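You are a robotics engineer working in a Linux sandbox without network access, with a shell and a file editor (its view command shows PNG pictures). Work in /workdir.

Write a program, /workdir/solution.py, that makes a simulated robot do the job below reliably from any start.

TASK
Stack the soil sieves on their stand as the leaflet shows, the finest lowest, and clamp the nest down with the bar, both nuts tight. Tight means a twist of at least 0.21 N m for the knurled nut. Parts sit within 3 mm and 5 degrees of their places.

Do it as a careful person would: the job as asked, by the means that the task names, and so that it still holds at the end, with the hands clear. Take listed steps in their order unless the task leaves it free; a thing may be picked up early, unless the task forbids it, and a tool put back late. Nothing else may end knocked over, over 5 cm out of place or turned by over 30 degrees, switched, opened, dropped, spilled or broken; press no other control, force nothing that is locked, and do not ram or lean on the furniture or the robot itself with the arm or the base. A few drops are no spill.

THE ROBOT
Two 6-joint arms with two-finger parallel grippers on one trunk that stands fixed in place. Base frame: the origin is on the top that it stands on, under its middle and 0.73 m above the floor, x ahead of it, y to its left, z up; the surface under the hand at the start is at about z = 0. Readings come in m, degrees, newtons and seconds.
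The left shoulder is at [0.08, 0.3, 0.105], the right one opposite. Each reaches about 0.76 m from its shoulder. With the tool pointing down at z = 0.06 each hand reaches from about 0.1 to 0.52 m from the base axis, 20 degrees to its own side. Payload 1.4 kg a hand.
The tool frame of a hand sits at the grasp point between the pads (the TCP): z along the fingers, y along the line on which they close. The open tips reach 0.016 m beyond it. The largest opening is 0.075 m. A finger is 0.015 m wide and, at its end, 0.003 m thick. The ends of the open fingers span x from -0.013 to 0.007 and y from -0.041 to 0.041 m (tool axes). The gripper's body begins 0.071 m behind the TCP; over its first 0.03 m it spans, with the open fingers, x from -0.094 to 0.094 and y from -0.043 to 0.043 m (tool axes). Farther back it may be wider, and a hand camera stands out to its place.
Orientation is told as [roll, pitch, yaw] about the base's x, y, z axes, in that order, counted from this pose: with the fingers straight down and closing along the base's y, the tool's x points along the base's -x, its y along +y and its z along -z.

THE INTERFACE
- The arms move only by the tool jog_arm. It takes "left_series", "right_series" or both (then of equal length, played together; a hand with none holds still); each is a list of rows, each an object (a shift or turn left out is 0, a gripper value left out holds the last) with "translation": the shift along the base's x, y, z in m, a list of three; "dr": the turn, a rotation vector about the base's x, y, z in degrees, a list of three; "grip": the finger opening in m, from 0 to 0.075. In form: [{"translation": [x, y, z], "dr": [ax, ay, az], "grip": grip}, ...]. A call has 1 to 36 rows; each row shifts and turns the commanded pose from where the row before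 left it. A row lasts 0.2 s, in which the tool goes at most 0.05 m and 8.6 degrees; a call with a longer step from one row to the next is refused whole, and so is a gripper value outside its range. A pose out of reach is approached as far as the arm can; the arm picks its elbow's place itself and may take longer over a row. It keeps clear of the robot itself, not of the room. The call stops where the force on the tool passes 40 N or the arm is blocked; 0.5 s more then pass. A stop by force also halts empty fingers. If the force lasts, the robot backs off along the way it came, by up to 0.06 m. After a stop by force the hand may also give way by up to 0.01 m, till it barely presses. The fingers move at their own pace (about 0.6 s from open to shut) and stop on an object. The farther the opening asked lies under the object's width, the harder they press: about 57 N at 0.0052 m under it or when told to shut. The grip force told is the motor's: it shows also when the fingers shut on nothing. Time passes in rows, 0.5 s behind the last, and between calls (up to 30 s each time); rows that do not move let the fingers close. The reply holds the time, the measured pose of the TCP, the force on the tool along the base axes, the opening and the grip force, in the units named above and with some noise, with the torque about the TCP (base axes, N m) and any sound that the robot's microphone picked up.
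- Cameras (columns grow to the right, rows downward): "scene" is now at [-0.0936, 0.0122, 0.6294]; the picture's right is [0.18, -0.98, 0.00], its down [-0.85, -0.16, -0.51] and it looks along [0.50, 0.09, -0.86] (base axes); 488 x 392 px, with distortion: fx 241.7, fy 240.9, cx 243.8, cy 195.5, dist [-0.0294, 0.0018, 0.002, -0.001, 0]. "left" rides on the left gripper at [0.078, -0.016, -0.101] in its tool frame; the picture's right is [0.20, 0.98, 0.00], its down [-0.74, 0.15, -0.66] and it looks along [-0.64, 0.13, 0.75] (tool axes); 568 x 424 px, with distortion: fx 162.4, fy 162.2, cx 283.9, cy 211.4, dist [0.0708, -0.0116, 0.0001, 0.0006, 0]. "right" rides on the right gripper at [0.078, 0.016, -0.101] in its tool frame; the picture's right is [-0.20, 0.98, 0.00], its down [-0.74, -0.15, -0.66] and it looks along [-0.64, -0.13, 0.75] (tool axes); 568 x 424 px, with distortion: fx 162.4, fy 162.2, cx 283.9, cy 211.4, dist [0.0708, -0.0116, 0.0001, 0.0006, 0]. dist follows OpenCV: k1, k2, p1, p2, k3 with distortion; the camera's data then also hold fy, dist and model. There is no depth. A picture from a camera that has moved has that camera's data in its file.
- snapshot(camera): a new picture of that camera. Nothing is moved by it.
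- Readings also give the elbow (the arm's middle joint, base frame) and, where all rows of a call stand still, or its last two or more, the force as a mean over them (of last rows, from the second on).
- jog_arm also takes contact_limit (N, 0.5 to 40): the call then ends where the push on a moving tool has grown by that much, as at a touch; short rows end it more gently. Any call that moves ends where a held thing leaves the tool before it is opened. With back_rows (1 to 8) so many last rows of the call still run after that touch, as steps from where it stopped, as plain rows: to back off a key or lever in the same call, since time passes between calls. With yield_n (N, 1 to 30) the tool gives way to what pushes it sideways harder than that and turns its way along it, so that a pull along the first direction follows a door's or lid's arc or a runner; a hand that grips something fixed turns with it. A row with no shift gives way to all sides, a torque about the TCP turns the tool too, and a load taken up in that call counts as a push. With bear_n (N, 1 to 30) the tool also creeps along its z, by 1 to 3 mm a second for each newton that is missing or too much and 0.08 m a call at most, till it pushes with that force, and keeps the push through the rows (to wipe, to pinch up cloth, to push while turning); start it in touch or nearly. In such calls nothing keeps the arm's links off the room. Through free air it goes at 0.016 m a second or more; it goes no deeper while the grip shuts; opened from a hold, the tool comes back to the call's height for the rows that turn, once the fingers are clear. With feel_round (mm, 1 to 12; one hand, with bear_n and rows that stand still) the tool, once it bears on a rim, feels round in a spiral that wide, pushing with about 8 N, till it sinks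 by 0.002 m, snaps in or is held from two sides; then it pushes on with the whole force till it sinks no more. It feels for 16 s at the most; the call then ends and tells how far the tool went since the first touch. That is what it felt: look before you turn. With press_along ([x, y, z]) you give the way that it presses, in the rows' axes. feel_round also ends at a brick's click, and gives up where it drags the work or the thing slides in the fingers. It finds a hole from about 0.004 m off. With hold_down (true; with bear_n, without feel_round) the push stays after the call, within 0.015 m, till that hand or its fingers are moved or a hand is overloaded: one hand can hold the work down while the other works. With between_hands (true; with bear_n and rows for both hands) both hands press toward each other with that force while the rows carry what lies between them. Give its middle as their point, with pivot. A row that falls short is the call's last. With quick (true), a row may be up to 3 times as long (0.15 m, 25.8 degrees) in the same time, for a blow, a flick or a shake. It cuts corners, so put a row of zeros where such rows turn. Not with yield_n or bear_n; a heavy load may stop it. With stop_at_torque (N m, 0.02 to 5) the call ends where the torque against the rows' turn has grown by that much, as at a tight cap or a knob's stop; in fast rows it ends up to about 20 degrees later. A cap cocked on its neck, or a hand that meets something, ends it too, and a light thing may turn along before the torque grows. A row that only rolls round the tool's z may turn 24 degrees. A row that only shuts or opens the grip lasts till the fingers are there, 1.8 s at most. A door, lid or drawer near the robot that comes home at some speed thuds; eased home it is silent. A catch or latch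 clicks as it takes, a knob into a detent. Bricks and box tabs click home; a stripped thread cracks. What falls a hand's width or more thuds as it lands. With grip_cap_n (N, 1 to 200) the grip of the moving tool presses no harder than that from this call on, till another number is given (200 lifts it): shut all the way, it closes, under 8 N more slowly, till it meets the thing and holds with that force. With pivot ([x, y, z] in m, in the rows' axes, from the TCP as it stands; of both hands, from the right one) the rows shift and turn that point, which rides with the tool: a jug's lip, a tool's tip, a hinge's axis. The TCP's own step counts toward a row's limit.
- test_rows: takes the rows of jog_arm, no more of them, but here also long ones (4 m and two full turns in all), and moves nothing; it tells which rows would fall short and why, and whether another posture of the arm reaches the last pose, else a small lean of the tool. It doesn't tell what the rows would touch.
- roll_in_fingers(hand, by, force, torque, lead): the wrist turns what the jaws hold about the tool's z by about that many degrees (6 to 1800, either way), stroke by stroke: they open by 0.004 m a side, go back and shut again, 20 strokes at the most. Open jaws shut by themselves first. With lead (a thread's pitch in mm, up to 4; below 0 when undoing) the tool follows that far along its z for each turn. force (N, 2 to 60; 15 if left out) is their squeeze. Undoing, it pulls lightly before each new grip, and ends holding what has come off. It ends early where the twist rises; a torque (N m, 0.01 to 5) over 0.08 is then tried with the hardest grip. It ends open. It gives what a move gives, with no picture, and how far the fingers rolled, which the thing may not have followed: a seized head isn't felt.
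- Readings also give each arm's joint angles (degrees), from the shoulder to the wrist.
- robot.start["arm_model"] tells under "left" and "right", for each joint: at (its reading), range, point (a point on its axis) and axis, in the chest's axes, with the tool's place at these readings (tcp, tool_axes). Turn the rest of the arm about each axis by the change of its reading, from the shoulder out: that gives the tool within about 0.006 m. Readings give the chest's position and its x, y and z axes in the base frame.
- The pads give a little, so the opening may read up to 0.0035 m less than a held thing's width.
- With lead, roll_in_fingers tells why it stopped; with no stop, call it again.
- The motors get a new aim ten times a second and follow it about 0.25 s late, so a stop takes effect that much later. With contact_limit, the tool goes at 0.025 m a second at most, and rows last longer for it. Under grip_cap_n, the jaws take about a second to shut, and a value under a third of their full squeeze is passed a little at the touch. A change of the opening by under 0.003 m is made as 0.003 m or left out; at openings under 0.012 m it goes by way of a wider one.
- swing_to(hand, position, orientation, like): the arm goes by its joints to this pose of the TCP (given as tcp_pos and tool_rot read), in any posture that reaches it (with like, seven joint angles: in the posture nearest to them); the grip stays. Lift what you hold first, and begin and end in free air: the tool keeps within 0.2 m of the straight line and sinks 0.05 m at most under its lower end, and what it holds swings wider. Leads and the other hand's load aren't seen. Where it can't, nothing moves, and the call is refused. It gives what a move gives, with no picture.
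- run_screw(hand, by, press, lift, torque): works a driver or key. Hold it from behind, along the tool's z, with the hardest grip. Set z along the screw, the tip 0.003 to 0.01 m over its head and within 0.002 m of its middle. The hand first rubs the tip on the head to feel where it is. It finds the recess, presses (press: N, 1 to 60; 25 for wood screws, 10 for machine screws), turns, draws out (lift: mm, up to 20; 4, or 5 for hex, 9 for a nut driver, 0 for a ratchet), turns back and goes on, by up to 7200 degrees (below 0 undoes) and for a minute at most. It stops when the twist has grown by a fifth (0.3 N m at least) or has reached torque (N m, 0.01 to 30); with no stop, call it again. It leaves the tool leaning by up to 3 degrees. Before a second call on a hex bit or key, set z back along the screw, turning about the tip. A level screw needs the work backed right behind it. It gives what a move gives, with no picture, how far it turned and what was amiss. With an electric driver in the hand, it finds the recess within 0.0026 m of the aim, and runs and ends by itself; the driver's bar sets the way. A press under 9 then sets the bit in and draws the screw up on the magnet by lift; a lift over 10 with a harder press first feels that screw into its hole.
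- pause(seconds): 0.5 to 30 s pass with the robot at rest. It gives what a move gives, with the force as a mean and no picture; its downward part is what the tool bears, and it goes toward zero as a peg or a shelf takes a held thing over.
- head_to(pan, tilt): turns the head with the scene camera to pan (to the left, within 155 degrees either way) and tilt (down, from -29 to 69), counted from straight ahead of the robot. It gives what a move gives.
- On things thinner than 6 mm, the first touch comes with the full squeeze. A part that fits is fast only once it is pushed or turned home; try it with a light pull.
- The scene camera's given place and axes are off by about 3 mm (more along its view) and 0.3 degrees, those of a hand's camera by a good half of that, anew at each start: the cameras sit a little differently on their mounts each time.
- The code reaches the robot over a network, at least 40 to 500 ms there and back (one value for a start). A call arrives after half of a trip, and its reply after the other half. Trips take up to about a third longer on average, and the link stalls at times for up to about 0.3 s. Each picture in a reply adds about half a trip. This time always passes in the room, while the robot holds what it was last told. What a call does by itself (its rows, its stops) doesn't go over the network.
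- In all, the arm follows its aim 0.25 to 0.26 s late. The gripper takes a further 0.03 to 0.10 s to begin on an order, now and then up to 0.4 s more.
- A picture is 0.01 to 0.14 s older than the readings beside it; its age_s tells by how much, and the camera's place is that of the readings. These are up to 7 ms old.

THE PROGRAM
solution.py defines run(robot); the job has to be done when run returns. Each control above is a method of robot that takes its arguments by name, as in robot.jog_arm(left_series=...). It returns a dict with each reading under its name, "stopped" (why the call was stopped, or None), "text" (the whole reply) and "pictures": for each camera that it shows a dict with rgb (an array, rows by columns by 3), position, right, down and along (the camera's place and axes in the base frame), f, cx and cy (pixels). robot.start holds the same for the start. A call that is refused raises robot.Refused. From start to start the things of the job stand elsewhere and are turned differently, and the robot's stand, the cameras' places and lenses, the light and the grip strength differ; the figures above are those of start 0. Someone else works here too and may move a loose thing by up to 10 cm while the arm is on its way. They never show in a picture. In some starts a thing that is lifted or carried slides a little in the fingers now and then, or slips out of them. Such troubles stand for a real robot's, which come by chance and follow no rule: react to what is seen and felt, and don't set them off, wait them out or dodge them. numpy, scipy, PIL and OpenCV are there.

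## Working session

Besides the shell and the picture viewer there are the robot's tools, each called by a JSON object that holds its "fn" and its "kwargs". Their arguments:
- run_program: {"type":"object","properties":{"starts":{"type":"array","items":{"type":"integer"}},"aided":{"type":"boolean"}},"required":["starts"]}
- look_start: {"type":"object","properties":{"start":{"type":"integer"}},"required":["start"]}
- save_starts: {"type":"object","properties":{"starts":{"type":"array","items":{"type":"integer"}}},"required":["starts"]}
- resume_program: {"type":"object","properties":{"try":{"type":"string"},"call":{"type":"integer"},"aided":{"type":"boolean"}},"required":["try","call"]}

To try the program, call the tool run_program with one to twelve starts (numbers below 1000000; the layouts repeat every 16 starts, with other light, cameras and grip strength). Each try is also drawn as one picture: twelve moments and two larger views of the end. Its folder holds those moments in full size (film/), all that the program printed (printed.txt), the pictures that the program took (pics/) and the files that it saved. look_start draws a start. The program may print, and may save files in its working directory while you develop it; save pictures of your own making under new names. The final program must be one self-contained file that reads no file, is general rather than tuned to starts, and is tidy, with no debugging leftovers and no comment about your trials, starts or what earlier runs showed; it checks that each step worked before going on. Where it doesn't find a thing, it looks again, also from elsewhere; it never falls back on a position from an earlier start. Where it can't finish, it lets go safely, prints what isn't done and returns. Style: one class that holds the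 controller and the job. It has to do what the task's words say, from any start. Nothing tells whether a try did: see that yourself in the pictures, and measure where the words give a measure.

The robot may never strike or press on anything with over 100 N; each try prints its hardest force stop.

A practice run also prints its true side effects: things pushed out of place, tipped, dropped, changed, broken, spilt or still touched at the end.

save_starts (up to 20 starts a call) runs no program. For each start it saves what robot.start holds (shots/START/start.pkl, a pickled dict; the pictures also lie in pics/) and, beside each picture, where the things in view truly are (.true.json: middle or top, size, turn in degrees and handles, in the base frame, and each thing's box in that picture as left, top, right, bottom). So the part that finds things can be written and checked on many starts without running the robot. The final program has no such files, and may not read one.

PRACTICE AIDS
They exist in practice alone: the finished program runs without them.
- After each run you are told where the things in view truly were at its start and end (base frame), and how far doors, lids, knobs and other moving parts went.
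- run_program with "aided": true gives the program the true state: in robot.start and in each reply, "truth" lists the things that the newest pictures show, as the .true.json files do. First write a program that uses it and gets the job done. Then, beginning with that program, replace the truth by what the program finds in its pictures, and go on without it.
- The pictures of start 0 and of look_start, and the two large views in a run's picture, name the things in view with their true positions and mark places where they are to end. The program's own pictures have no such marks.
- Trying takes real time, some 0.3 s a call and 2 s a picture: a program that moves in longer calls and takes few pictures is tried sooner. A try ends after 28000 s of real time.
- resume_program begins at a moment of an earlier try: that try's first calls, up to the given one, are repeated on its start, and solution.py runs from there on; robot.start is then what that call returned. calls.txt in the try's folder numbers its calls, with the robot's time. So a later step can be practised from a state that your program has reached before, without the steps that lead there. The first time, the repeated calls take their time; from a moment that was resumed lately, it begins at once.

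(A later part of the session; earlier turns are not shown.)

```bash
cd /workdir && cat src/c_control.py
```

```text
# ------------------------------------------------------------------------------ controller and job

# The filter's state starts with 30 numbers for each arm: the offsets of its joints, their play, their sag under
# gravity, and the seats of its camera and its shoulder. Then come the scene camera's seat, and x, y, z, yaw, roll
# and pitch of each thing: on the table, or in the stand's frame once it is mounted.
ARM_ERRORS = np.r_[1, 1, 1.5, 2.5, 3.5, 4, [.08] * 3, [.12] * 3, [.5] * 6,
                   [.0017] * 3, [.0035] * 3, .01, .01, .004, [.009] * 3]
SCENE_ERRORS = np.r_[.003, .003, .005, [.006] * 3]
SLOTS = {'left': np.arange(30), 'right': np.arange(30, 60), 'scene': np.arange(60, 66)}
NAMES = ('leaflet', 'stand', 'packet', 'lid', *SIEVES, 'pan', 'nut 1', 'nut 2', 'bar')
HOVER = .04
TWIST = .4  # N m; well over the 0.21 that make a nut tight, as the torque is only reckoned from the motors
PARKED = np.array([0., -35, 80, 55, 0, 0])
BALL = np.array([way / norm(way) for way in product((-1, 0, 1), repeat=3) if any(way)])


class SieveJob:
    """Drives the robot through the job. A step that goes wrong raises RuntimeError, and is then tried anew."""

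    def __init__(self, robot):
        self.robot, self.now = robot, robot.start
        self.random = np.random.default_rng(0)
        self.things = {name: Rec(name=name, kind=KINDS[name.split()[0]], handling=HANDLING.get(name.split()[0]),
                                 slots=66 + 6 * i + np.arange(6), known=False, fallen=False, mounted=False,
                                 seated=False, rod=0, down=False, tight=False)
                       for i, name in enumerate(NAMES)}
        self.stand = self.things['stand']
        self.stack = [self.things[name] for name in ('pan', *SIEVES, 'lid', 'bar')]
        self.nuts = [self.things['nut 1'], self.things['nut 2']]
        self.covariance = np.diag(np.r_[ARM_ERRORS, ARM_ERRORS, SCENE_ERRORS, np.zeros(6 * len(NAMES))] ** 2)
        self.state = np.zeros(len(self.covariance))
        self.mounts = {hand: inv(self.reading(hand)) @ view_of(robot.start['pictures'][hand]).pose for hand in SIDE}
        self.last_seen_from = {hand: backward(SHOULDER[hand], self.reading(hand)) for hand in SIDE}
        self.aims = {hand: self.reading(hand) for hand in SIDE}
        self.loads, self.setbacks = dict.fromkeys(SIDE), {hand: [] for hand in SIDE}
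        self.walls, self.surveyed = [], False
        self.mishaps = RuntimeError, ValueError, robot.Refused

    # ------------------------------------------------------------------------------ where things are

    def reading(self, hand):
        rotation = Rotation.from_euler('xyz', self.now[f'{hand}_tool_rot'], degrees=True)
        return frame(self.now[f'{hand}_tcp_pos'], rotation) @ DOWN

    def opening(self, hand):
        return self.now[f'{hand}_gripper_width']

    def gripping(self, hand):
        return self.opening(hand) > .0008 and self.now[f'{hand}_finger_force'] > 5

    def joint_errors(self, hand, q, state=None):
        offset, play, sag = (self.state if state is None else state)[SLOTS[hand][:18]].reshape(3, 6)
        return offset + play + sag * weight_on(q)

    def joints(self, hand):
        """The true joint angles."""
        q = backward(SHOULDER[hand], self.reading(hand))
        return q + self.joint_errors(hand, q)

    def as_read(self, hand, q):
        return q - self.joint_errors(hand, q - self.joint_errors(hand, q))

    def shoulder(self, hand, state=None):
        return stepped(SHOULDER[hand], (self.state if state is None else state)[SLOTS[hand][24:]])

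    def tool(self, hand, q=None):
        """The true pose of the tool, now or at the true joint angles q."""
        return forward(self.shoulder(hand), self.joints(hand) if q is None else q)

    def posture(self, hand, tool):
        return backward(self.shoulder(hand), tool)

    def mount(self, hand, state=None):
        return stepped(self.mounts[hand], (self.state if state is None else state)[SLOTS[hand][18:24]])

    def eye(self, view, state=None):
        """The true pose of the camera that took a picture."""
        state = self.state if state is None else state
        if view.camera == 'scene':
            return view.pose @ stepped(np.eye(4), state[SLOTS['scene']])
        q = view.q + self.joint_errors(view.camera, view.q, state)
        return forward(self.shoulder(view.camera, state), q) @ self.mount(view.camera, state)

    def pose(self, thing, state=None):
        pose = placed(*(self.state if state is None else state)[thing.slots])
        return self.pose(self.stand, state) @ pose if thing.mounted else pose

    def hold(self, hand):
        """The pose of the held part in the tool's frame."""
        return self.mount(hand) @ self.loads[hand].pose

    def assume(self, thing, place, doubt, mounted=False):
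        """Takes a thing to lie at a place, give or take doubt. Unless it is mounted or has fallen, it lies flat."""
        thing.known, thing.mounted = True, mounted
        self.state[thing.slots] = place
        self.covariance[thing.slots] = self.covariance[:, thing.slots] = 0
        self.loosen(thing, doubt, doubt / 2 if mounted else .12 * thing.kind.size * thing.fallen)

    def loosen(self, thing, across, up):
        size, has_heading = thing.kind.size, len(thing.kind.upright) > 1 or self.state[thing.slots[5]] % 180
        turning = np.degrees(np.array([1.6 * across * bool(has_heading), up, up]) / size)
        self.covariance[thing.slots, thing.slots] += np.square([across, across, up, *turning])

    def lose(self, thing):
        """Forgets a thing, all but the point over which it was last."""
        self.state[thing.slots[:2]] = self.pose(thing)[:2, 3]
        thing.known = thing.mounted = thing.seated = thing.down = thing.tight = False

    def standing(self, but=()):
        return [thing for thing in self.things.values() if thing.known and not any(thing is other for other in but)]

    def nest(self):
        return [thing for thing in self.standing() if thing.mounted]

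    # --------------------------------------------------------------------------------------- looking

    def look(self, camera):
        view = view_of(self.robot.snapshot(camera=camera)['pictures'][camera])
        view.camera = camera
        if camera in SIDE:
            view.q = backward(SHOULDER[camera], view.pose @ inv(self.mounts[camera]))
            self.forget_play(camera, view.q)
            self.hide_fingers(view)
        to_camera = inv(self.eye(view))
        for hand in SIDE.keys() - {camera}:
            spheres = np.vstack([arm_spheres(self.shoulder(hand), self.joints(hand)),
                                 placed_spheres(self.tool(hand), np.vstack(hand_spheres(hand, self.opening(hand))))])
            for *centre, radius in placed_spheres(to_camera, spheres):
                if centre[2] > 1.5 * radius:
                    hide(view, centre + 1.1 * radius * BALL)
        return view

    def forget_play(self, hand, q):
        """A joint that has moved lies anew within its play."""
        kept, slots = np.exp(-abs(q - self.last_seen_from[hand]) / 8 - .03), SLOTS[hand][6:12]
        self.state[slots] *= kept
        self.covariance[slots] *= kept[:, None]
        self.covariance[:, slots] *= kept
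        self.covariance[slots, slots] += (1 - kept ** 2) * ARM_ERRORS[6:12] ** 2
        self.last_seen_from[hand] = q

    def hide_fingers(self, view):
        to_camera, half = inv(self.mount(view.camera)), self.opening(view.camera) / 2
        pieces = [[(x, side * (half + y), z) for z, thickness, *edges in cuts for x in edges for y in (0, thickness)]
                  for side in (-1, 1) for cuts in (FINGER_SECTIONS[:3], FINGER_SECTIONS[2:])]
        pieces += [product((.01, -.097), (-.045, .045), (-.064, -.09)),
                   product((-.015, -.05), (-.03, .03), (-.09, -.17))]
        for corners in pieces:
            hide(view, carry(to_camera, list(corners)))

    def bodies(self, view, but=()):
        """The faces and the pose before the camera of all that is known."""
        to_camera = inv(self.eye(view))
        bodies = [(thing.kind.faces, to_camera @ self.pose(thing)) for thing in self.standing(but)]
        return bodies + [(load.thing.kind.faces, to_camera @ self.tool(hand) @ self.hold(hand))
                         for hand, load in self.loads.items() if load and not any(load.thing is other for other in but)]

    def expect(self, view, thing, state):
        """Where a thing should lie before the camera, and how that depends on the state."""
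        pose = inv(self.eye(view, state)) @ self.pose(thing, state)
        slopes = np.zeros((6, len(state)))
        for slot in {*SLOTS[view.camera], *thing.slots, *self.stand.slots}:
            nudged = state + 1e-6 * (np.arange(len(state)) == slot)
            slopes[:, slot] = gap(inv(self.eye(view, nudged)) @ self.pose(thing, nudged), pose) / 1e-6
        return pose, slopes

    def match(self, view, thing):
        """The best match of a thing with a picture near its place, or None if too little of it would show.
        The stand is matched together with the parts that are seated on it."""
        parts = [part for part in self.nest() if part.seated and thing is self.stand]
        faces = sum((raised(part.kind.faces, *self.state[part.slots[:3]]) for part in parts), thing.kind.faces)
        guess, slopes = self.expect(view, thing, self.state)
        doubt = 1.5 * slopes @ self.covariance @ slopes.T + spread(.0008, .4)
        others = self.bodies(view, [thing, *parts])
        found = fit(view, faces, guess, doubt, others)
        if found is None or found.evidence < 12:
            return None
        if thing.name in SIEVES and paint_on(view, found.pose, others) != thing.name:
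            found.score = 0
        found.guess, found.doubt = guess, doubt
        return found

    def sight(self, view, thing):
        """Whether a thing is at its place, or None if the picture can't tell. What is seen goes into the filter."""
        found = self.match(view, thing)
        if found is None:
            return None
        if found.score < (.36 if thing is self.stand and self.nest() else .47) or found.surprise > 25:
            return False
        place, size = found.guess[:3, 3], thing.kind.size
        blur = thing.kind.blur * norm(place) / view.lens[0, 0]
        noise = spread(blur, np.degrees(blur / size))
        noise[:3, :3] += np.outer(place, place) * (blur / size) ** 2
        pull, state = np.linalg.solve(found.doubt, gap(found.pose, found.guess)), self.state
        for _ in range(3):
            guess, slopes = self.expect(view, thing, state)
            news = found.information @ (gap(found.pose, guess) + slopes @ (state - self.state)) + pull
            doubt = noise + slopes @ self.covariance @ slopes.T
            gain = self.covariance @ slopes.T @ inv(np.eye(6) + found.information @ doubt)
            state = self.state + gain @ news
        covariance = self.covariance - gain @ found.information @ slopes @ self.covariance
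        self.state, self.covariance = state, (covariance + covariance.T) / 2
        return True

    def may_rest(self, thing, pose, level=0):
        """Whether a thing at a pose would be clear of the others and, if over the table, have something under it."""
        x, y, z = (pose @ thing.kind.solids[0][0])[:3, 3]
        clear = thing is self.stand or distance(np.array([[x, y, z, 0]]), self.solids([thing, self.stand])) > .008
        return clear and (level == 0 or distance(np.array([[x, y, level - .004, 0]]), self.solids([thing])) < .002)

    def candidates(self, view, thing, near, reach, rests):
        """The places within reach of a point where a picture may show a thing. A fallen nut may also have come to
        lie on the stand's plate or on top of the nest."""
        found, middle, structure = [], self.state[self.stand.slots[:2]], [self.stand, *self.nest()]
        for level in (0, PLATE_TOP, LID_TOP, BAR_TOP) if thing.fallen and thing in self.nuts else (0,):
            bounds = np.array([near - reach, near + reach])
            low, high = np.clip(bounds, middle - .11, middle + .11) if level else bounds
            if (low < high).all():
                eye = shift(z=-level) @ self.eye(view)
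                top = top_view(view, eye, self.bodies(view, [thing] + structure * (thing is self.stand or level > 0)))
                places = [(merit, [x, y, z + level, *angles]) for rest in rests
                          for merit, (x, y, z, *angles) in spot(top, eye, thing.kind, rest, low, high)
                          if view.camera == 'scene' or norm((x, y) - eye[:2, 3]) < .4]
                places = [each for each in places if self.may_rest(thing, placed(*each[1]), level)]
                found += sorted(places, reverse=True)[:8 if level or len(rests) == 1 else 20]
        return sorted(found, reverse=True)

    def seek(self, view, thing, reach):
        """Searches a picture for a thing, within reach of where it was last thought to be."""
        last = self.state[thing.slots]
        rests = [thing.kind.upright] + [[rest] for rest in thing.kind.fallen if thing.fallen]
        state, covariance, before = self.state.copy(), self.covariance.copy(), dict(vars(thing))
        best, best_place, doubt = 1.12, None, .005 + .004 * thing.kind.blur
        least = .68 if thing.fallen and thing in self.nuts else .5  # any dark speck looks like a nut from some side
        for merit, place in self.candidates(view, thing, last[:2], reach, rests):
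            if thing is self.stand and before['known']:
                place[3] += 180 * round((last[3] - place[3]) / 180)
            self.assume(thing, place, doubt)
            found = self.match(view, thing)
            if found and found.score > least and self.credible(view, thing, found):
                flipped = before['known'] and abs(place[5] - last[5]) > 135  # seen end on, both ends look alike
                merit += found.score - .003 * found.surprise - .08 * flipped
                if merit > best:
                    best, best_place = merit, [*(self.eye(view) @ found.pose)[:2, 3], *place[2:]]
        if best_place:
            self.assume(thing, best_place, doubt)
            if self.sight(view, thing):
                return True
        self.state, self.covariance = state, covariance
        vars(thing).update(before)
        return False

    def credible(self, view, thing, found):
        """Whether a match rests on a fair share of the thing's edges, and is not one of another thing."""
        whole = outline(view, thing.kind.faces, found.pose, ())
        shown = whole is not None and found.evidence > .45 * whole.weight.sum()
        return shown and self.may_rest(thing, self.eye(view) @ found.pose)

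    def confirm(self, view, part):
        """Whether a part lies as thought. A fallen nut looks much alike from many sides, so it is sought anew."""
        if part.mounted or not part.fallen or part not in self.nuts:
< truncated lines 262-286 >
....arctan2(*(target - SHOULDER[hand][:3, 3])[1::-1]))
        azimuth, tilt, roll = self.random.uniform((-55, 0, -35), (55, 55, 35), (400, 3)).T
        cameras = pointing(outward + azimuth, tilt) @ turn(Z, roll) @ self.mount(hand)
        askew = self.random.uniform(-.4, .4, (400, 3)) * (1, 1, 0) + (0, 0, 1)
        cameras[:, :3, 3] = target - span * np.einsum('nij,nj->ni', cameras[:, :3, :3], askew)
        q = self.posture(hand, cameras @ inv(self.mount(hand)))
        q = q[self.leeway(hand, q) > 5]
        room = self.clearance(hand, q)
        if not len(q) or room.max() < .025:
            return None
        eyes = (self.tool(hand, q) @ self.mount(hand))[:, :3, 3]
        merit = np.min([norm(q - other, axis=1) for other in unlike], 0).clip(0, 70) if unlike else 400 * eyes[:, 2]
        sightlines = np.linspace(target, eyes, 16)[1:, :, None]
        blocked = (distance(np.insert(sightlines, 3, .01, -1), self.solids([self.stand])) < 0).sum(0)
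        return q[np.argmax(np.where(room < .025, -999, np.minimum(room, .06) * 2000 + merit - 20 * blocked))]

    def look_at(self, hand, target, span, unlike=()):
        """A picture of a point from the hand's camera, or None if the hand can't get to where it sees it."""
        q = self.viewpoint(hand, np.array(target, float), span, unlike)
        if q is None:
            return None
        try:
            self.travel(hand, q)
        except RuntimeError as error:
            print(f'Could not take a look: {error}.')
            return None
        return self.look(hand)

    def find(self, thing):
        """Searches for a thing with the hands' cameras: at the likely places that the scene camera shows, where it
        was last, on its seat, round the stand, and all over the table."""
        self.lose(thing)
        last, middle = self.state[thing.slots[:2]], self.state[self.stand.slots[:2]]
        for pan in (0, 35, -35):
            self.park_both()
            self.turn_head(pan)
            places = self.candidates(self.look('scene'), thing, np.zeros(2), 2, [thing.kind.upright])
            if any(self.inspect(thing, place[:3], .08) for _, place in places[:3]):
                return
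            if pan == 0 and self.surveyed and (self.inspect(thing, (*last, 0), .18) or self.find_on_seat(thing)):
                return
        areas = [((*(middle + way), 0), .12) for way in product((.08, -.08), repeat=2) if self.stand.known]
        areas += [((x, y * side, 0), .25) for side in (-1, 1)
                  for x, y in ((.45, .05), (.2, .1), (.55, .3), (.35, .35), (.45, .55), (.2, .5))]
        areas += [((*middle, LID_TOP), .11)] * 2 * (thing.fallen and thing in self.nuts)
        if not any(self.inspect(thing, *area) for area in areas):
            raise RuntimeError(f'the {thing.name} is not to be found')

    def inspect(self, thing, point, reach):
        """Looks for a thing round a point, with the nearer hand that can."""
        self.state[thing.slots[:2]] = point[:2]
        for hand in sorted(SIDE, key=lambda hand: -point[1] * SIDE[hand]):
            self.park(OTHER[hand])
            if view := self.look_at(hand, point, .12 + .8 * reach + thing.kind.size):
                return self.seek(view, thing, reach) and self.second_look(view, thing)
        return False

    def find_on_seat(self, part):
        """Looks whether a part has fallen onto its seat."""
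        for hand in SIDE if part.fallen else ():
            self.park(OTHER[hand])
            if view := self.look_at(hand, self.seat(part)[:3, 3], .2):
                self.sight(view, self.stand)
                self.assume(part, (part.rod * ROD_OFFSET, 0, part.handling.seat + .003, 0, 0, 0),
                            min(.012, .2 * part.kind.size), True)
                if self.sight(view, part) and self.second_look(view, part):
                    return True
                self.lose(part)
        return False

    def second_look(self, first, thing):
        """Whether a thing that one picture has shown is also seen from close by and from another side."""
        centre = (self.pose(thing) @ thing.kind.solids[0][0])[:3, 3]
        view = self.look_at(first.camera, centre, .14 + 1.5 * thing.kind.size, [first.q])
        if view and not (self.sight(view, thing) if thing.mounted else self.seek(view, thing, .04)):
            self.lose(thing)
        return thing.known

    def turn_head(self, pan):
        if norm(np.subtract(self.now['head pan, tilt'], (pan, 56))) > 1:
            self.now = self.robot.head_to(pan=pan, tilt=56)

    def watch(self, view):
        """Finds how the held part lies in the fingers, and tells whether it is there, or None if the picture
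        can't tell. Once it has been seen there, it can only slide and swing between the pads."""
        load, to_camera = self.loads[view.camera], inv(self.mount(view.camera))
        axes = np.kron(np.eye(2), to_camera[:3, :3])
        axes[:3, 3:] = np.cross(to_camera[:3, :3].T, load.pose[:3, 3] - to_camera[:3, 3]).T
        across, skew = (.0001, .002) if load.seen else (.0012, .02)
        fits = []
        for slide, swing in ((.001, .02), (.004, .12), (.012, .3)):
            slip = axes @ np.diag(np.square([slide, across, slide, skew, swing, skew])) @ axes.T
            if found := fit(view, load.thing.kind.faces, load.pose, slip, self.bodies(view, [load.thing])):
                fits.append(found)
                if found.score > .55 and found.surprise < 6:
                    break
        if not fits:
            return None
        found = max(fits, key=lambda found: found.score - .01 * found.surprise)
        if found.score < .47 or found.surprise > 16:
            return False
        if found.surprise > 1 or found is not fits[0] or not load.seen:
            load.pose, load.seen = found.pose, True
        return True

    # ---------------------------------------------------------------------------------------- moving

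    def leeway(self, hand, q):
        return np.minimum(leeway(self.as_read(hand, q)), leeway(q) + 2)

    def solids(self, touching=()):
        """What stands in the way. Of things that may be touched, only the stand's rods count."""
        solids = []
        for thing in self.standing():
            first = 2 * any(thing is other for other in touching)
            solids += [(self.pose(thing) @ pose, size) for pose, size in thing.kind.solids[first:]]
        return solids + FIXTURES + self.walls + ([] if touching else [TABLE_TOP])

    def margins(self, hand, q, opening=None, touching=()):
        """How far the arm and its load are from each obstacle, at each of the joint angles q. If the fingers are to be
        touching some things, they may come up to these and to the table; the load is left out, the other arm parked."""
        fingers, body = hand_spheres(hand, self.opening(hand) if opening is None else opening)
        if self.loads[hand] and not touching:
            fingers = np.vstack([fingers, placed_spheres(self.hold(hand), cover(self.loads[hand].thing.kind.solids))])
        (upper, _, _, tool), other = links(self.shoulder(hand), q), OTHER[hand]
        pairs = [(placed_spheres(inv(upper) @ tool, spheres), zone)
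                 for spheres, zone in ((fingers, NO_FINGERS), (body, NO_HAND))]
        body = np.concatenate([placed_spheres(tool, body), arm_spheres(self.shoulder(hand), q)[..., 3:, :]], -2)
        theirs = PARKED if touching else self.joints(other)
        knots = [*arm_spheres(self.shoulder(other), theirs)[::2, :3],
                 *carry(self.tool(other, theirs), [(0, 0, -.04), (0, 0, -.13)])]
        other_arm = [(shift(*centre), np.array([.09, .09])) for centre in knots]
        pairs += product([body], self.solids() + other_arm)
        pairs += product([placed_spheres(tool, fingers)], self.solids(touching) + other_arm)
        return np.array([distance(spheres, [solid]) for spheres, solid in pairs])

    def clearance(self, hand, q, opening=None, touching=()):
        return self.margins(hand, q, opening, touching).min(0)

    def route(self, hand, goal, opening):
        """A short and roomy path of joint angles to the goal, over waypoints whose legs are checked as needed.
        A load is carried level, and low so that it would not fall far."""
        def strain(q, room):
            tipped = lean(self.tool(hand, q) @ self.hold(hand)) if self.loads[hand] else 0
            height = self.tool(hand, q)[:, 2, 3] - .08
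            awkward = np.where(height < 0, height / .02, height / .04 * bool(self.loads[hand]))
            return 1 + (np.maximum(.03 - room, 0) / .008) ** 2 + awkward ** 2 + (tipped / 12) ** 2

        def shortest(nodes, neighbours):
            lengths = norm((nodes[:, None] - nodes) * (7, 7, 5, 3, 3, 2), axis=2) / 1000
            near = lengths.argsort().argsort() <= neighbours
            strains = strain(nodes, self.clearance(hand, nodes, opening))
            costs, checked = np.where(near | near.T, lengths * np.sqrt(np.outer(strains, strains)) + .02, np.inf), set()
            while len(checked) < 1000:
                total, previous = dijkstra(costs, indices=0, return_predecessors=True)
                if np.isinf(total[-1]):
                    break
                path = [len(nodes) - 1]
                while path[0]:
                    path.insert(0, previous[path[0]])
                legs = set(zip(path, path[1:])) - checked
                if not legs:
                    return nodes[path]
                for i, j in legs:
                    q = np.linspace(nodes[i], nodes[j], int(lengths[i, j] / .012) + 3)
                    margins = self.margins(hand, q, opening)
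                    free = (margins.min(1) > least).all()
                    costs[i, j] = lengths[i, j] * strain(q, margins.min(0)).mean() + .02 if free else np.inf
                checked |= legs
            raise RuntimeError(f'there is no free way for the {hand} hand')

        start = self.joints(hand)
        ends = np.array([start, goal])
        least = np.minimum(.005, self.margins(hand, ends, opening).min(1) - .002)
        bearing, out, up = np.array(list(product(np.radians(range(0, 360, 30)), (.06, .13), (-.1, .005, .05)))).T
        escapes = np.vstack([shift(out * np.cos(bearing), out * np.sin(bearing), up), shift(z=[.02, .05, .1])])
        mixed = self.tool(hand, start + self.random.random((400, 1)) * (goal - start))
        mixed = shift(*self.random.uniform((-.17, -.15, 0), (.1, .15, .2), (400, 3)).T) @ mixed
        mixed[:100, 2, 3] = .08
        nodes = self.posture(hand, np.vstack([mixed, *(escapes @ end for end in self.tool(hand, ends))]))
        nodes = nodes[self.leeway(hand, nodes) > 2]
        nodes = nodes[self.clearance(hand, nodes, opening) > .008]
        return shortest(shortest(np.vstack([start, nodes, goal]), 30), len(nodes))

    def jog(self, hand, rows, **options):
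        """Plays rows, and tells why they were stopped, if they were."""
        for first in range(0, len(rows), 36):
            self.now = self.robot.jog_arm(**{f'{hand}_series': rows[first:first + 36]}, **options)
            why = self.now['stopped'] or next((text for key, text in self.now.items() if 'out of reach' in key), None)
            if why:
                self.aims[hand] = self.reading(hand)
                return why
        return None

    def follow(self, hand, path, grip=None, **options):
        """Leads the tool through a path of true joint angles. Half of what the soft joints left undone of the
        last move is made up for; the rest is friction, which comes and goes."""
        if np.isnan(path).any():
            raise RuntimeError(f'the way is out of the {hand} arm\'s reach')
        start = between(self.reading(hand), self.aims[hand], 2)[1]
        poses, rows = [start, *forward(SHOULDER[hand], self.as_read(hand, path))], []
        for step in map(gap, poses[1:], poses):
            count = int(max(norm(step[:3]) / .048, np.degrees(norm(step[3:])) / 8.4)) + 1
            rows += [{'translation': (step[:3] / count).tolist(), 'dr': np.degrees(step[3:] / count).tolist()}] * count
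        if grip is not None:
            rows[0]['grip'] = grip
        self.aims[hand] = poses[-1]
        return self.jog(hand, rows + [{}], **options)

    def travel(self, hand, goal, grip=None):
        """Goes to the true joint angles of the goal, round whatever is in the way."""
        corners = self.route(hand, goal, max(grip or 0, self.opening(hand)))
        fine = np.vstack([np.linspace(a, b, 61)[1:] for a, b in zip(corners, corners[1:])])
        poses = self.tool(hand, np.vstack([corners[0], fine]))
        steps = np.array([gap(b, a) for a, b in zip(poses, poses[1:])])
        pace = np.clip(.012 + .4 * self.clearance(hand, fine), .012, .035)
        clock = np.cumsum(np.maximum(norm(steps[:, :3], axis=1), np.degrees(norm(steps[:, 3:], axis=1)) / 200) / pace)
        ticks = np.linspace(0, clock[-1], int(clock[-1]) + 2)[1:]
        if why := self.follow(hand, np.array([np.interp(ticks, clock, angles) for angles in fine.T]).T, grip):
            raise RuntimeError(f'the {hand} arm was stopped: {why}')

    def park(self, hand):
        if abs(self.joints(hand) - PARKED).max() > 12:
            self.travel(hand, PARKED)

    def park_both(self):
        for hand in SIDE:
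            self.park(hand)

    def move(self, hand, goal, pace=.008, **options):
        """Takes the tool straight to a true pose, and tells why it was stopped, if it was."""
        step = gap(goal, self.tool(hand))
        count = int(max(norm(step[:3]) / pace, np.degrees(norm(step[3:])) / 5)) + 1
        path = self.posture(hand, between(self.tool(hand), goal, count)[1:])
        if self.leeway(hand, path).min() < -2:
            raise RuntimeError(f'the place is out of the {hand} arm\'s reach')
        return self.follow(hand, path, **options)

    def reach(self, hand, goal, within):
        """Moves to a true pose, again if it takes that to get there."""
        for _ in range(3):
            miss = gap(goal, self.tool(hand))
            if max(norm(miss[:3]), .06 * norm(miss[3:])) > within and (why := self.move(hand, goal)):
                raise RuntimeError(f'the {hand} arm was stopped: {why}')

    def rise(self, hand, height, **options):
        """Lifts the tool out of touch. Where the arm can't go so high, the tool leans more or rises less."""
        for share, tilt in product((1, .75, .5, .25), (0, 5, 10)):
            goal = shift(z=share * height) @ self.tool(hand) @ turn(Y, -tilt)
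            if self.leeway(hand, self.posture(hand, goal)) > 0:
                return self.move(hand, goal, **options)
        return None

    def close(self, hand):
        self.jog(hand, [{'grip': 0}], grip_cap_n=200)

    def open(self, hand, opening):
        """Opens the fingers. Easing the squeeze first keeps them from flicking the part."""
        self.jog(hand, [{'grip': 0}, {}, {}, {}], grip_cap_n=4)
        self.jog(hand, [{'grip': float(opening)}])
```

```bash
cd /workdir && sed -n 258,290p src/c_control.py
```

```text
    def confirm(self, view, part):
        """Whether a part lies as thought. A fallen nut looks much alike from many sides, so it is sought anew."""
        if part.mounted or not part.fallen or part not in self.nuts:
            return self.sight(view, part)
        axis = self.pose(part)[:3, 2]
        return self.seek(view, part, .03) and axis @ self.pose(part)[:3, 2] > .9

    def check_stand(self, view):
        """Makes sure of the stand. If it is not quite where it should be, both it and the arm are doubted."""
        if self.sight(view, self.stand) is False:
            slots = SLOTS[view.camera]
            self.covariance[slots, slots] += (ARM_ERRORS / 4) ** 2
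            self.loosen(self.stand, .004, 0)
            if not self.sight(view, self.stand):
                raise RuntimeError('the stand is not as it was')

    def review(self, view, reach=.8, but=()):
        """Checks the loose things that a picture shows within reach, and follows those that have been moved."""
        place = self.eye(view)[:3, 3]
        loose = [thing for thing in self.standing(but) if not thing.mounted]
        near = [thing for thing in loose if norm(self.pose(thing)[:3, 3] - place) < reach]
        for thing in [thing for thing in near if self.sight(view, thing) is False]:
            self.seek(view, thing, .14)

    def viewpoint(self, hand, target, span, unlike=()):
        """Joint angles in free air from which the hand's camera sees a point: as unlike some others as can be, or
        else from as far above as can be."""
        outward = np.degrees(np.arctan2(*(target - SHOULDER[hand][:3, 3])[1::-1]))
        azimuth, tilt, roll = self.random.uniform((-55, 0, -35), (55, 55, 35), (400, 3)).T
        cameras = pointing(outward + azimuth, tilt) @ turn(Z, roll) @ self.mount(hand)
        askew = self.random.uniform(-.4, .4, (400, 3)) * (1, 1, 0) + (0, 0, 1)
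        cameras[:, :3, 3] = target - span * np.einsum('nij,nj->ni', cameras[:, :3, :3], askew)
```

```bash
cd /workdir && cat src/d_job.py | sed -n 1,250p
```

```text
    # -------------------------------------------------------------------------------------- planning

    def seat(self, part):
        """The true pose that a part is to take on the stand."""
        return self.pose(self.stand) @ shift(part.rod * ROD_OFFSET, 0, part.handling.seat)

    def grips(self, part, least=20):
        """The tool's poses in a part's frame that hold it from above, with at least so much tilt."""
        return [shift(np.interp(tilt, (-28, 20), (.002, -.005)), aside, part.handling.height) @ pointing(0, tilt)
                for tilt in range(least, 50, 4) for aside in {part.handling.aside, -part.handling.aside}]

    def stance(self, hand, part, place, grip, rise, touching):
        """The merit of the best way to turn a grip round a part at a place, and the tool's pose for that.
        The merit is below zero if there is no way, and low for postures in which things keep going wrong."""
        tools = place @ turn(Z, np.array([0, 180]) if part.name == 'bar' else np.arange(0, 360, 6)) @ grip
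        if part.name != 'bar' and 8 < lean(place) < 172:  # the fingers come straight down, so they must close level
            tools = tools[abs(tools[:, 2, 1]) < (.06 if part in self.nuts else .3)]
        low, high = self.posture(hand, tools), self.posture(hand, shift(z=rise) @ tools)
        free = np.minimum(self.leeway(hand, low), self.leeway(hand, high))
        if free.max() < 1:
            return -1, None
        tools, low, high, free = (values[free >= 1] for values in (tools, low, high, free))
        room = self.clearance(hand, np.array([low, high]), part.handling.opening, touching).min(0)
        awkward = abs(low[:, 4:]).sum(1) / 1000 + np.maximum(75 - low[:, 2], 0) / 100 + abs(lean(grip) - 152) / 200
        merit = np.where(room > .002, 2 + np.minimum(free, 10) / 10 + np.minimum(room, .02) / .02 - awkward, -1)
        merit /= np.maximum(sum(norm(low - q, axis=1) < 25 for q in self.setbacks[hand]), 1)
        return merit.max(), tools[merit.argmax()]

    def stance_at(self, hand, part, place, grip):
        return self.stance(hand, part, place, grip, HOVER, [part])

    def stance_to_take(self, hand, part, grip):
        return self.stance_at(hand, part, self.pose(part), grip)

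    def stance_to_fit(self, hand, part, grip):
        if not 10 < tilt_of(grip) < 55:
            return -1, None
        return self.stance(hand, part, self.seat(part), grip, part.handling.depth + .012, [self.stand, *self.nest()])

    def choose(self, part):
        """The hand and the grip that serve best to take a part and to fit it, or else just to take it."""
        plans, toppled = [], part in self.nuts and lean(self.pose(part)) > 60
        for grips in [ALL_ROUND_A_NUT] if toppled else [self.grips(part), self.grips(part, -28)][part.fallen:]:
            for hand, grip in product(SIDE, grips):
                take = self.stance_to_take(hand, part, grip)[0]
                if take > 0 and toppled:
                    plans.append((take / 3 - norm(righting(grip, True), 1) / 10, hand, grip))
                elif take > 0:
                    plans.append((max(min(take, self.stance_to_fit(hand, part, grip)[0]), take / 100), hand, grip))
            if plans:
                return max(plans, key=lambda plan: plan[0])
        return -1, None, None

    def choose_rod(self, nut):
        """Gives a nut the free rod that leaves the best plans for both nuts."""
        other, = (each for each in self.nuts if each is not nut)
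        if other.mounted:
            nut.rod = -other.rod
            return
        merits = {}
        for rod in (-1, 1):
            nut.rod, other.rod = rod, -rod
            merits[rod] = sum(self.choose(each)[0] for each in self.nuts if each.known)
        nut.rod = max(merits, key=merits.get)

    def arc(self, hand, place, grip):
        """The longest clockwise sweep that a grip can make round a nut at a place, as a list of turns."""
        turns = np.arange(0, -720, -7.5)
        low, high = (self.posture(hand, place @ shift(z=rise) @ turn(Z, turns) @ grip) for rise in (-.007, .016))
        good = np.minimum(self.leeway(hand, low), self.leeway(hand, high)) > 2
        if good.any():
            good[good] = self.clearance(hand, low[good], HANDLING['nut'].opening, [self.stand, *self.nest()]) > .006
        return max(np.split(turns, np.flatnonzero(~good)), key=len)[1:22]

    # --------------------------------------------------------------------------------------- the job

    def survey(self):
        """Finds the things, takes the side walls to stand close beside them, and learns each arm's errors from
        a few looks at the stand."""
        self.park_both()
        for pan in (0, 30, -30):
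            if unknown := [thing for thing in self.things.values() if not thing.known]:
                self.turn_head(pan)
                view = self.look('scene')
                for thing in unknown:
                    self.seek(view, thing, 2)
        right = min([-.3] + [self.state[thing.slots[1]] for thing in self.standing()]) - .16
        self.walls = [slab((-1, -2, 0), (1, right, 1)), slab((-1, right + BENCH_WIDTH, 0), (1, 2, 1))]
        if not self.stand.known:
            self.find(self.stand)
        for hand in SIDE:
            visited, sightings = [], 0
            for span in (.36, .3, .26, .24, .24, .3, .26, .24):
                view = sightings < 5 and self.look_at(hand, self.pose(self.stand)[:3, 3] + (0, 0, .05), span, visited)
                if view:
                    visited.append(view.q)
                    if self.sight(view, self.stand):
                        sightings += 1
                        self.review(view, .4, [self.stand])
            self.park(hand)
        for part in self.stack + self.nuts:
            if not part.known:
                self.find(part)
        self.surveyed = True

    def approach(self, hand, part, tool, opening):
        """Brings the fingers down round a part, and sees on the way that it is still there."""
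        grasp = inv(self.pose(part)) @ tool
        self.travel(hand, self.posture(hand, shift(z=HOVER) @ tool), opening)
        for rise in (HOVER, .027, 0):
            goal = shift(z=rise) @ self.pose(part) @ grasp
            if rise:
                self.reach(hand, goal, .002)
            else:
                self.move(hand, goal, .003, contact_limit=20)
            view = self.look(hand)
            if part.mounted:
                self.check_stand(view)
            in_shadow = rise == 0 and part in self.nuts
            if not (self.confirm if rise == HOVER else self.sight)(view, part) and not in_shadow:
                part.fallen |= part.mounted
                if part.mounted or not self.seek(view, part, .14):
                    self.lose(part)
                raise RuntimeError(f'the {part.name} was not where it had been')
            if rise == HOVER:
                self.review(view, .25, [part])
        goal = self.pose(part) @ grasp
        if gap(self.tool(hand), goal)[2] < .008:
            self.reach(hand, goal, .0015)
        if gap(self.tool(hand), goal)[2] > .004:
            raise RuntimeError(f'the fingers met something over the {part.name}')

    def take(self, hand, part, grip):
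        """Picks a part up and makes sure that it hangs in the fingers."""
        self.approach(hand, part, self.stance_to_take(hand, part, grip)[1], part.handling.opening)
        pose = inv(self.tool(hand) @ self.mount(hand)) @ self.pose(part)
        self.close(hand)
        if not self.gripping(hand) or abs(self.opening(hand) - part.handling.width) > .002:
            self.open(hand, part.handling.opening)
            raise RuntimeError(f'the fingers did not close cleanly on the {part.name}')
        self.loads[hand] = Rec(thing=part, pose=pose, seen=False, mishaps=0)
        self.lose(part)
        self.rise(hand, HOVER)
        self.check_load(self.look(hand))

    def check_load(self, view):
        """Makes sure that the held part has not left the fingers, and tells whether the picture shows it."""
        seen = self.gripping(view.camera) and self.watch(view)
        if seen is False:
            raise RuntimeError(f'the {self.loads[view.camera].thing.name} is not seen in the fingers')
        return seen

    def let_go(self, hand, opening, height):
        """Opens the fingers, rises, and looks at what they have left."""
        self.open(hand, opening)
        self.loads[hand] = None
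        self.rise(hand, height)
        return self.look(hand)

    def release(self, hand):
        """Lets go of the held part on its seat, and makes sure that it sits there."""
        part = self.loads[hand].thing
        there = inv(self.pose(self.stand)) @ self.tool(hand) @ self.hold(hand)
        self.assume(part, (*there[:2, 3], part.handling.seat, 0, 0, 0), .002, True)
        view = self.let_go(hand, part.handling.opening, .027)
        self.sight(view, self.stand)
        if not self.sight(view, part):
            self.lose(part)
            part.fallen = True
            raise RuntimeError(f'the {part.name} did not stay where it was put')
        if not self.accept(part):
            raise RuntimeError(f'the {part.name} does not sit right')

    def accept(self, part):
        """Counts a mounted part as seated if it has been seen to sit flat in its place."""
        x, y, z = self.state[part.slots[:3]]
        off = inv(self.seat(part)) @ self.pose(part)
        part.seated = norm(off[:2, 3]) < .0025 and abs(off[2, 3]) < .002 and lean(off) < (8 if part.rod else 2.5)
        if part.seated:
            part.fallen = False
            self.assume(part, (x, y, z if part.rod else part.handling.seat, 0, 0, 0), .0003, True)
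            self.covariance[part.slots[2], part.slots[2]] += .001 ** 2 * bool(part.rod)
        return part.seated

    def observe(self, hand):
        """Looks at the held part and at the stand with what is on it; tells whether the part shows."""
        view = self.look(hand)
        seen = self.check_load(view)
        self.check_stand(view)
        return seen

    def lower(self, hand, place, rise, pace=.002, **options):
        """Brings the held part to some height over a place on the stand, and measures its gap to that place."""
        part = self.loads[hand].thing
        self.move(hand, shift(z=rise) @ self.seat(part) @ place @ inv(self.hold(hand)), pace, **options)
        self.observe(hand)
        return gap(self.tool(hand) @ self.hold(hand), self.seat(part) @ place)

    def hover(self, hand, part, place):
        """Brings the held part over its seat, and tells whether it shows there."""
        above = shift(z=part.handling.depth + .012) @ self.seat(part) @ place
        self.travel(hand, self.posture(hand, above @ inv(self.hold(hand))))
        return self.observe(hand)

    def enter(self, hand, part, place):
        """Lines the held part up on the way down and dips it into its seat; again if it does not go in."""
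        depth = part.handling.depth
        for _ in range(4):
            for above in (.008, .004, .003, .002):
                miss = self.lower(hand, place, depth + above)
                if above < .005 and norm(miss[:2]) + ROD_OFFSET * abs(miss[5]) * (part.name == 'bar') < .0013:
                    break
            if norm(miss[:2]) < .0025 and self.lower(hand, place, depth - .004, .001)[2] < depth - .002:
                return
        raise RuntimeError(f'the {part.name} does not go into its seat')

    def sink(self, hand, part, place):
        """Lowers the held part to just over its seat, in the middle of its play; in touch, it would drag the parts
        below along. Where it catches, small circles ease it."""
        for rise, tolerance in zip(np.linspace(.0018, .003, 5), (.0009, .001, .0012, .0015, .002)):
            miss = self.lower(hand, place, rise, contact_limit=12)
            if miss[2] > rise + .002:
                angles = np.arange(25) * np.pi / 4
                coil = shift(.0025 * np.cos(angles), .0025 * np.sin(angles), np.linspace(.004, -.004, 25))
                self.follow(hand, self.posture(hand, coil @ self.tool(hand)))
            elif norm(miss[:2]) < tolerance:
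                return
        raise RuntimeError(f'the {part.name} does not go right down')

    def fit_part(self, hand, part, tool):
        """Sets the held pan, sieve, lid or bar into its seat."""
        yaw = heading(inv(self.seat(part)) @ tool @ self.hold(hand))
        place = turn(Z, 180 * round(yaw / 180) if part.name == 'bar' else yaw)
        entry = place
        if part in self.stack[1:-1]:
            below = self.stack[self.stack.index(part) - 1]
            entry = shift(*self.state[below.slots[:2]]) @ place
        self.hover(hand, part, entry)
        self.enter(hand, part, entry)
        self.sink(hand, part, place)
        self.release(hand)

    def fit_nut(self, hand, nut, tool):
        """Sets the held nut on its rod, from a side on which it shows against what is behind, and starts its thread."""
        turns = self.arc(hand, self.seat(nut), inv(self.hold(hand)))
        if not len(turns):
            turns = [heading(inv(self.seat(nut)) @ tool @ self.hold(hand))]
        while not self.hover(hand, nut, turn(Z, turns[0])) and len(turns) > 6:
            turns = turns[4:]
```

```bash
cd /workdir && cat src/d_job.py | sed -n 251,480p; cat src/e_run.py
```

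```text
        self.enter(hand, nut, turn(Z, turns[0]))
        stroke = self.seat(nut) @ turn(Z, turns) @ inv(self.hold(hand))
        self.follow(hand, self.posture(hand, stroke), stop_at_torque=TWIST)
        self.sight(self.look(hand), self.stand)
        self.release(hand)

    def free_spot(self, hand, part, held, settled):
        """A free place for a part that is held in one pose and will settle in another: if possible a place
        from where a hand can take it to its seat or, if it is a nut on its side, set it upright."""
        grip, others, body = inv(self.hold(hand)), self.solids([part]), cover(part.kind.solids)
        if lean(settled) > 60:
            plans = list(product(SIDE, UPENDING))
        else:
            plans = product(SIDE, self.grips(part))
            plans = sorted(plans, key=lambda plan: -self.stance_to_fit(plan[0], part, plan[1])[0])[:4]
        best, tool = 0, None
        for x, y, yaw in self.random.uniform((.12, -.4, 0), (.5, .4, 360), (500, 3)):
            place = shift(x, y) @ turn(Z, yaw)
            if distance(placed_spheres(place @ held, body), others) > .02:
                merit, pose = self.stance_at(hand, part, place @ held, grip)
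                if merit > best:
                    onward = max(self.stance_at(taker, part, place @ settled, regrip)[0] for taker, regrip in plans)
                    merit = max(min(merit, onward), merit / 100)
                best, tool = max((best, tool), (merit, pose), key=lambda pair: pair[0])
        if tool is None:
            raise RuntimeError(f'there is no room to lay the {part.name} down')
        return tool @ inv(grip)

    def lay_down(self, hand):
        """Puts the held part on the table, as nearly upright as the grip allows."""
        part, grip = self.loads[hand].thing, inv(self.hold(hand))
        rest, left = righting(grip, part in self.nuts)
        place = self.free_spot(hand, part, resting(part.kind, grip, rest + left), resting(part.kind, grip, rest))
        self.travel(hand, self.posture(hand, shift(z=HOVER) @ place @ grip))
        view = self.look(hand)
        self.watch(view)
        self.review(view, .3)
        if distance(placed_spheres(place, cover(part.kind.solids)), self.solids([part])) < .01:
            raise RuntimeError(f'the spot for the {part.name} is taken')
        self.move(hand, place @ inv(self.hold(hand)), .003, contact_limit=20)
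        part.fallen = bool(lean(place) > 1)
        self.leave(hand, part, place, part.handling.opening)

    def leave(self, hand, part, place, opening):
        """Lets go of a part at a place on the table, and looks how it has come to lie."""
        self.lose(part)
        self.state[part.slots[:2]] = place[:2, 3]
        if not self.seek(self.let_go(hand, opening, HOVER), part, .06):
            part.fallen = True

    def install(self, part):
        """Takes a part to its seat, by way of the table if no one grip will do."""
        for _ in range(5):
            hand = next((hand for hand, load in self.loads.items() if load), None)
            if hand is None:
                self.park_both()
                self.turn_head(0)
                self.review(self.look('scene'))
                if not part.known:
                    self.find(part)
                    self.park_both()
                if part.mounted and self.accept(part):
                    return
                if part in self.nuts and not part.mounted:
                    self.choose_rod(part)
                _, hand, grip = self.choose(part)
                if hand is None:
                    self.pull_nearer(part)
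                    continue
                self.take(hand, part, grip)
            merit, tool = self.stance_to_fit(hand, part, inv(self.hold(hand)))
            if merit > 0 and self.loads[hand].mishaps < 3:
                return (self.fit_nut if part in self.nuts else self.fit_part)(hand, part, tool)
            self.lay_down(hand)
        raise RuntimeError(f'no grip takes the {part.name} to its seat')

    def hold_to_pull(self, part):
        """The hand, the tool's pose and the opening that best get any hold of a part: a nut is pinched from any side,
        however it lies; the bar is pinched anywhere along its length, askew if need be, or else hooked."""
        if part in self.nuts:
            body = carry(self.pose(part), cover(part.kind.solids)[:, :3])
            place, ways = shift(*body[:, :2].mean(0), body[:, 2].min()), [(0, 0)]
        else:
            place, ways = self.pose(part), product(np.linspace(-.08, .08, 5), range(-36, 37, 12))
        holds = [(shift(along) @ turn(Z, skew) @ grip, part.handling.opening, abs(skew) / 20 + 8 * abs(along))
                 for (along, skew), grip in product(ways, self.grips(part))]
        holds += [(hook, 0, 5) for hook in HOOKS if part.name == 'bar']
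        plans = []
        for hand, (grip, opening, drawback) in product(SIDE, holds):
            merit, tool = self.stance_at(hand, part, place, grip)
            if merit > 0:
                plans.append((merit - drawback, hand, tool, opening))
        return plans and max(plans, key=lambda plan: plan[0])[1:]

    def pull_nearer(self, part):
        """Slides the bar or a nut over the table to where it can be gripped squarely."""
        plan = part not in self.stack[:-1] and self.hold_to_pull(part)
        if not plan:
            self.lose(part)
            raise RuntimeError(f'the {part.name} is out of reach')
        hand, tool, opening = plan
        self.approach(hand, part, tool, opening)
        grip, start = inv(self.pose(part)) @ self.tool(hand), self.pose(part)
        others, body = self.solids([part]), cover(part.kind.solids)
        regrips = UPENDING if lean(start) > 60 else self.grips(part)[2::2]
        best, goal, pinched = -9, None, opening > 0
        for x, y, yaw in self.random.uniform(-1, 1, (300, 3)) * (.1, .1, 50 * pinched):
            way = between(start, stepped(start, np.array([x, y, 0, 0, 0, np.radians(yaw)])), 8)
            room = distance(placed_spheres(way, body), others)
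            if room.min() > min(room[0] - .002, .025) and self.leeway(hand, self.posture(hand, way @ grip)).min() > 0:
                merit = max(self.stance_at(hand, part, way[-1], regrip)[0] for regrip in regrips)
                merit -= norm(gap(way[-1], SHOULDER[hand])[:2])
                if merit > best and self.clearance(hand, self.posture(hand, way @ grip), .04, [part]).min() > 0:
                    best, goal = merit, way[-1]
        if goal is None:
            raise RuntimeError(f'there is no room to pull the {part.name} nearer')
        self.close(hand)
        self.move(hand, shift(z=.002) @ goal @ grip, .006)
        self.leave(hand, part, goal, .075 * pinched)

    def screw(self, nut, floor):
        """Turns a nut clockwise, stroke by stroke, until its foot is down at floor or it is tight."""
        plans = [(hand, grip, self.arc(hand, self.seat(nut), grip)) for hand in SIDE for grip in self.grips(nut)]
        hand, grip, turns = max(plans, key=lambda plan: len(plan[2]) - abs(lean(plan[1]) - 152) / 8)
        if len(turns) < 4:
            raise RuntimeError(f'there is no room to turn the {nut.name}')
        self.park(OTHER[hand])
        self.approach(hand, nut, self.pose(nut) @ turn(Z, turns[len(turns) // 2]) @ grip, nut.handling.opening)
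        height = nut.slots[2]

        def turned():
            return turns[0] + (heading(inv(self.pose(nut)) @ self.tool(hand) @ inv(grip)) - turns[0] + 270) % 360 - 270

        def sweep(end, pace, rises, **options):
            shares = np.linspace(0, 1, int(abs(end - turned()) / pace) + 2)[1:]
            rise = np.interp(shares, np.linspace(0, 1, len(rises)), rises)
            tools = self.pose(nut) @ shift(z=rise) @ turn(Z, turned() + shares * (end - turned())) @ grip
            return self.follow(hand, self.posture(hand, tools), **options)

        total, stops = 0, 0
        while stops < 2 and (left := (self.state[height] - floor) / PITCH * 360) > 30:
            sweep(turns[0], 8, [.007] * 6 + [0])  # raised, so that the open fingertips clear the bar
            self.reach(hand, self.pose(nut) @ turn(Z, turned()) @ grip, .005)
            view = self.look(hand)
            self.check_stand(view)
            if self.sight(view, nut) is False:
                nut.fallen = True
                self.lose(nut)
                raise RuntimeError(f'the {nut.name} is not seen on its rod')
            self.close(hand)
            if self.opening(hand) < .025 or total > 3600:
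                raise RuntimeError(f'the {nut.name} does not run down')
            pace = 4 if self.state[height] < BAR_TOP + .001 else 8
            why = sweep(max(turns[-1], turns[0] - left), pace, [0, -.001], stop_at_torque=TWIST)
            stroke = max(turns[0] - turned(), 10)
            self.state[height] -= PITCH * stroke / 360
            self.covariance[height, height] += .0002 ** 2
            self.open(hand, nut.handling.opening)
            total += stroke
            stops = (stops if stroke < 25 else 0) + 1 if why and 'torque' in why else 0
        self.rise(hand, .027)
        if self.state[height] > BAR_TOP + .002:
            raise RuntimeError(f'the {nut.name} sticks on its rod')
        if total > 45:
            for each in self.nuts:
                each.tight = False
        nut.down, nut.tight = True, stops == 2

    def recover(self):
        """After a mishap, finds out what the hands still hold and raises them into free air."""
        for hand in SIDE:
            self.setbacks[hand].append(self.joints(hand))
            if self.loads[hand] and not self.gripping(hand):
                part, self.loads[hand] = self.loads[hand].thing, None
                part.fallen, self.state[part.slots[:2]] = True, self.tool(hand)[:2, 3]
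            if not self.loads[hand] and self.gripping(hand):
                self.open(hand, min(self.opening(hand) + .022, .075))
            if self.clearance(hand, self.joints(hand)) < .01:
                stuck = self.rise(hand, .035, contact_limit=15)
                if stuck and self.loads[hand] and self.loads[hand].thing in self.nuts:
                    self.release(hand)
            if self.loads[hand]:
                self.loads[hand].mishaps += 1
                self.watch(self.look(hand))
        self.review(self.look('scene'))

    def withdraw(self, hand):
        """Puts down what a hand still holds, if need be right where it is, and takes the hand out of the way."""
        with suppress(*self.mishaps):
            if self.loads[hand]:
                self.lay_down(hand)
        with suppress(*self.mishaps):
            if load := self.loads[hand]:
                drop = (self.tool(hand) @ self.hold(hand))[2, 3]
                self.jog(hand, [{'translation': [0, 0, -drop / 30]}] * 30, contact_limit=12)
                self.let_go(hand, load.thing.handling.opening, HOVER)
        with suppress(*self.mishaps):
            self.park(hand)

    def remaining(self):
        """The steps still to be done, in their order: what each is called, its method and its arguments."""
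        steps = [('find the parts', self.survey)] * (not self.surveyed)
        steps += [(f'fit the {part.name}', self.install, part) for part in self.stack if not part.seated]
        for nut, floor in zip(self.nuts, (BAR_TOP + .0006, 0)):
            steps += [(f'put on {nut.name}', self.install, nut)] * (not nut.seated)
            steps += [(f'run down {nut.name}', self.screw, nut, floor)] * (not nut.down)
        return steps + [(f'tighten {nut.name}', self.screw, nut, 0) for nut in self.nuts if not nut.tight]

    def work(self):
        """Does step after step, and tries again what goes wrong."""
        tries, mishap = Counter(), False
        while (steps := self.remaining()) and tries[steps[0][0]] < 12:
            title, method, *arguments = steps[0]
            tries[title] += 1
            try:
                if mishap:
                    mishap = False
                    self.recover()
                method(*arguments)
            except self.mishaps as error:
                print(f'Could not {title} yet: {error}.')
                mishap = True
        for hand in sorted(SIDE, key=lambda hand: not self.loads[hand]):
            self.withdraw(hand)
        print('Not done: ' + ', '.join(step[0] for step in steps) if steps else 'The nest is stacked and clamped.')


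def run(robot):
    SieveJob(robot).work()
```

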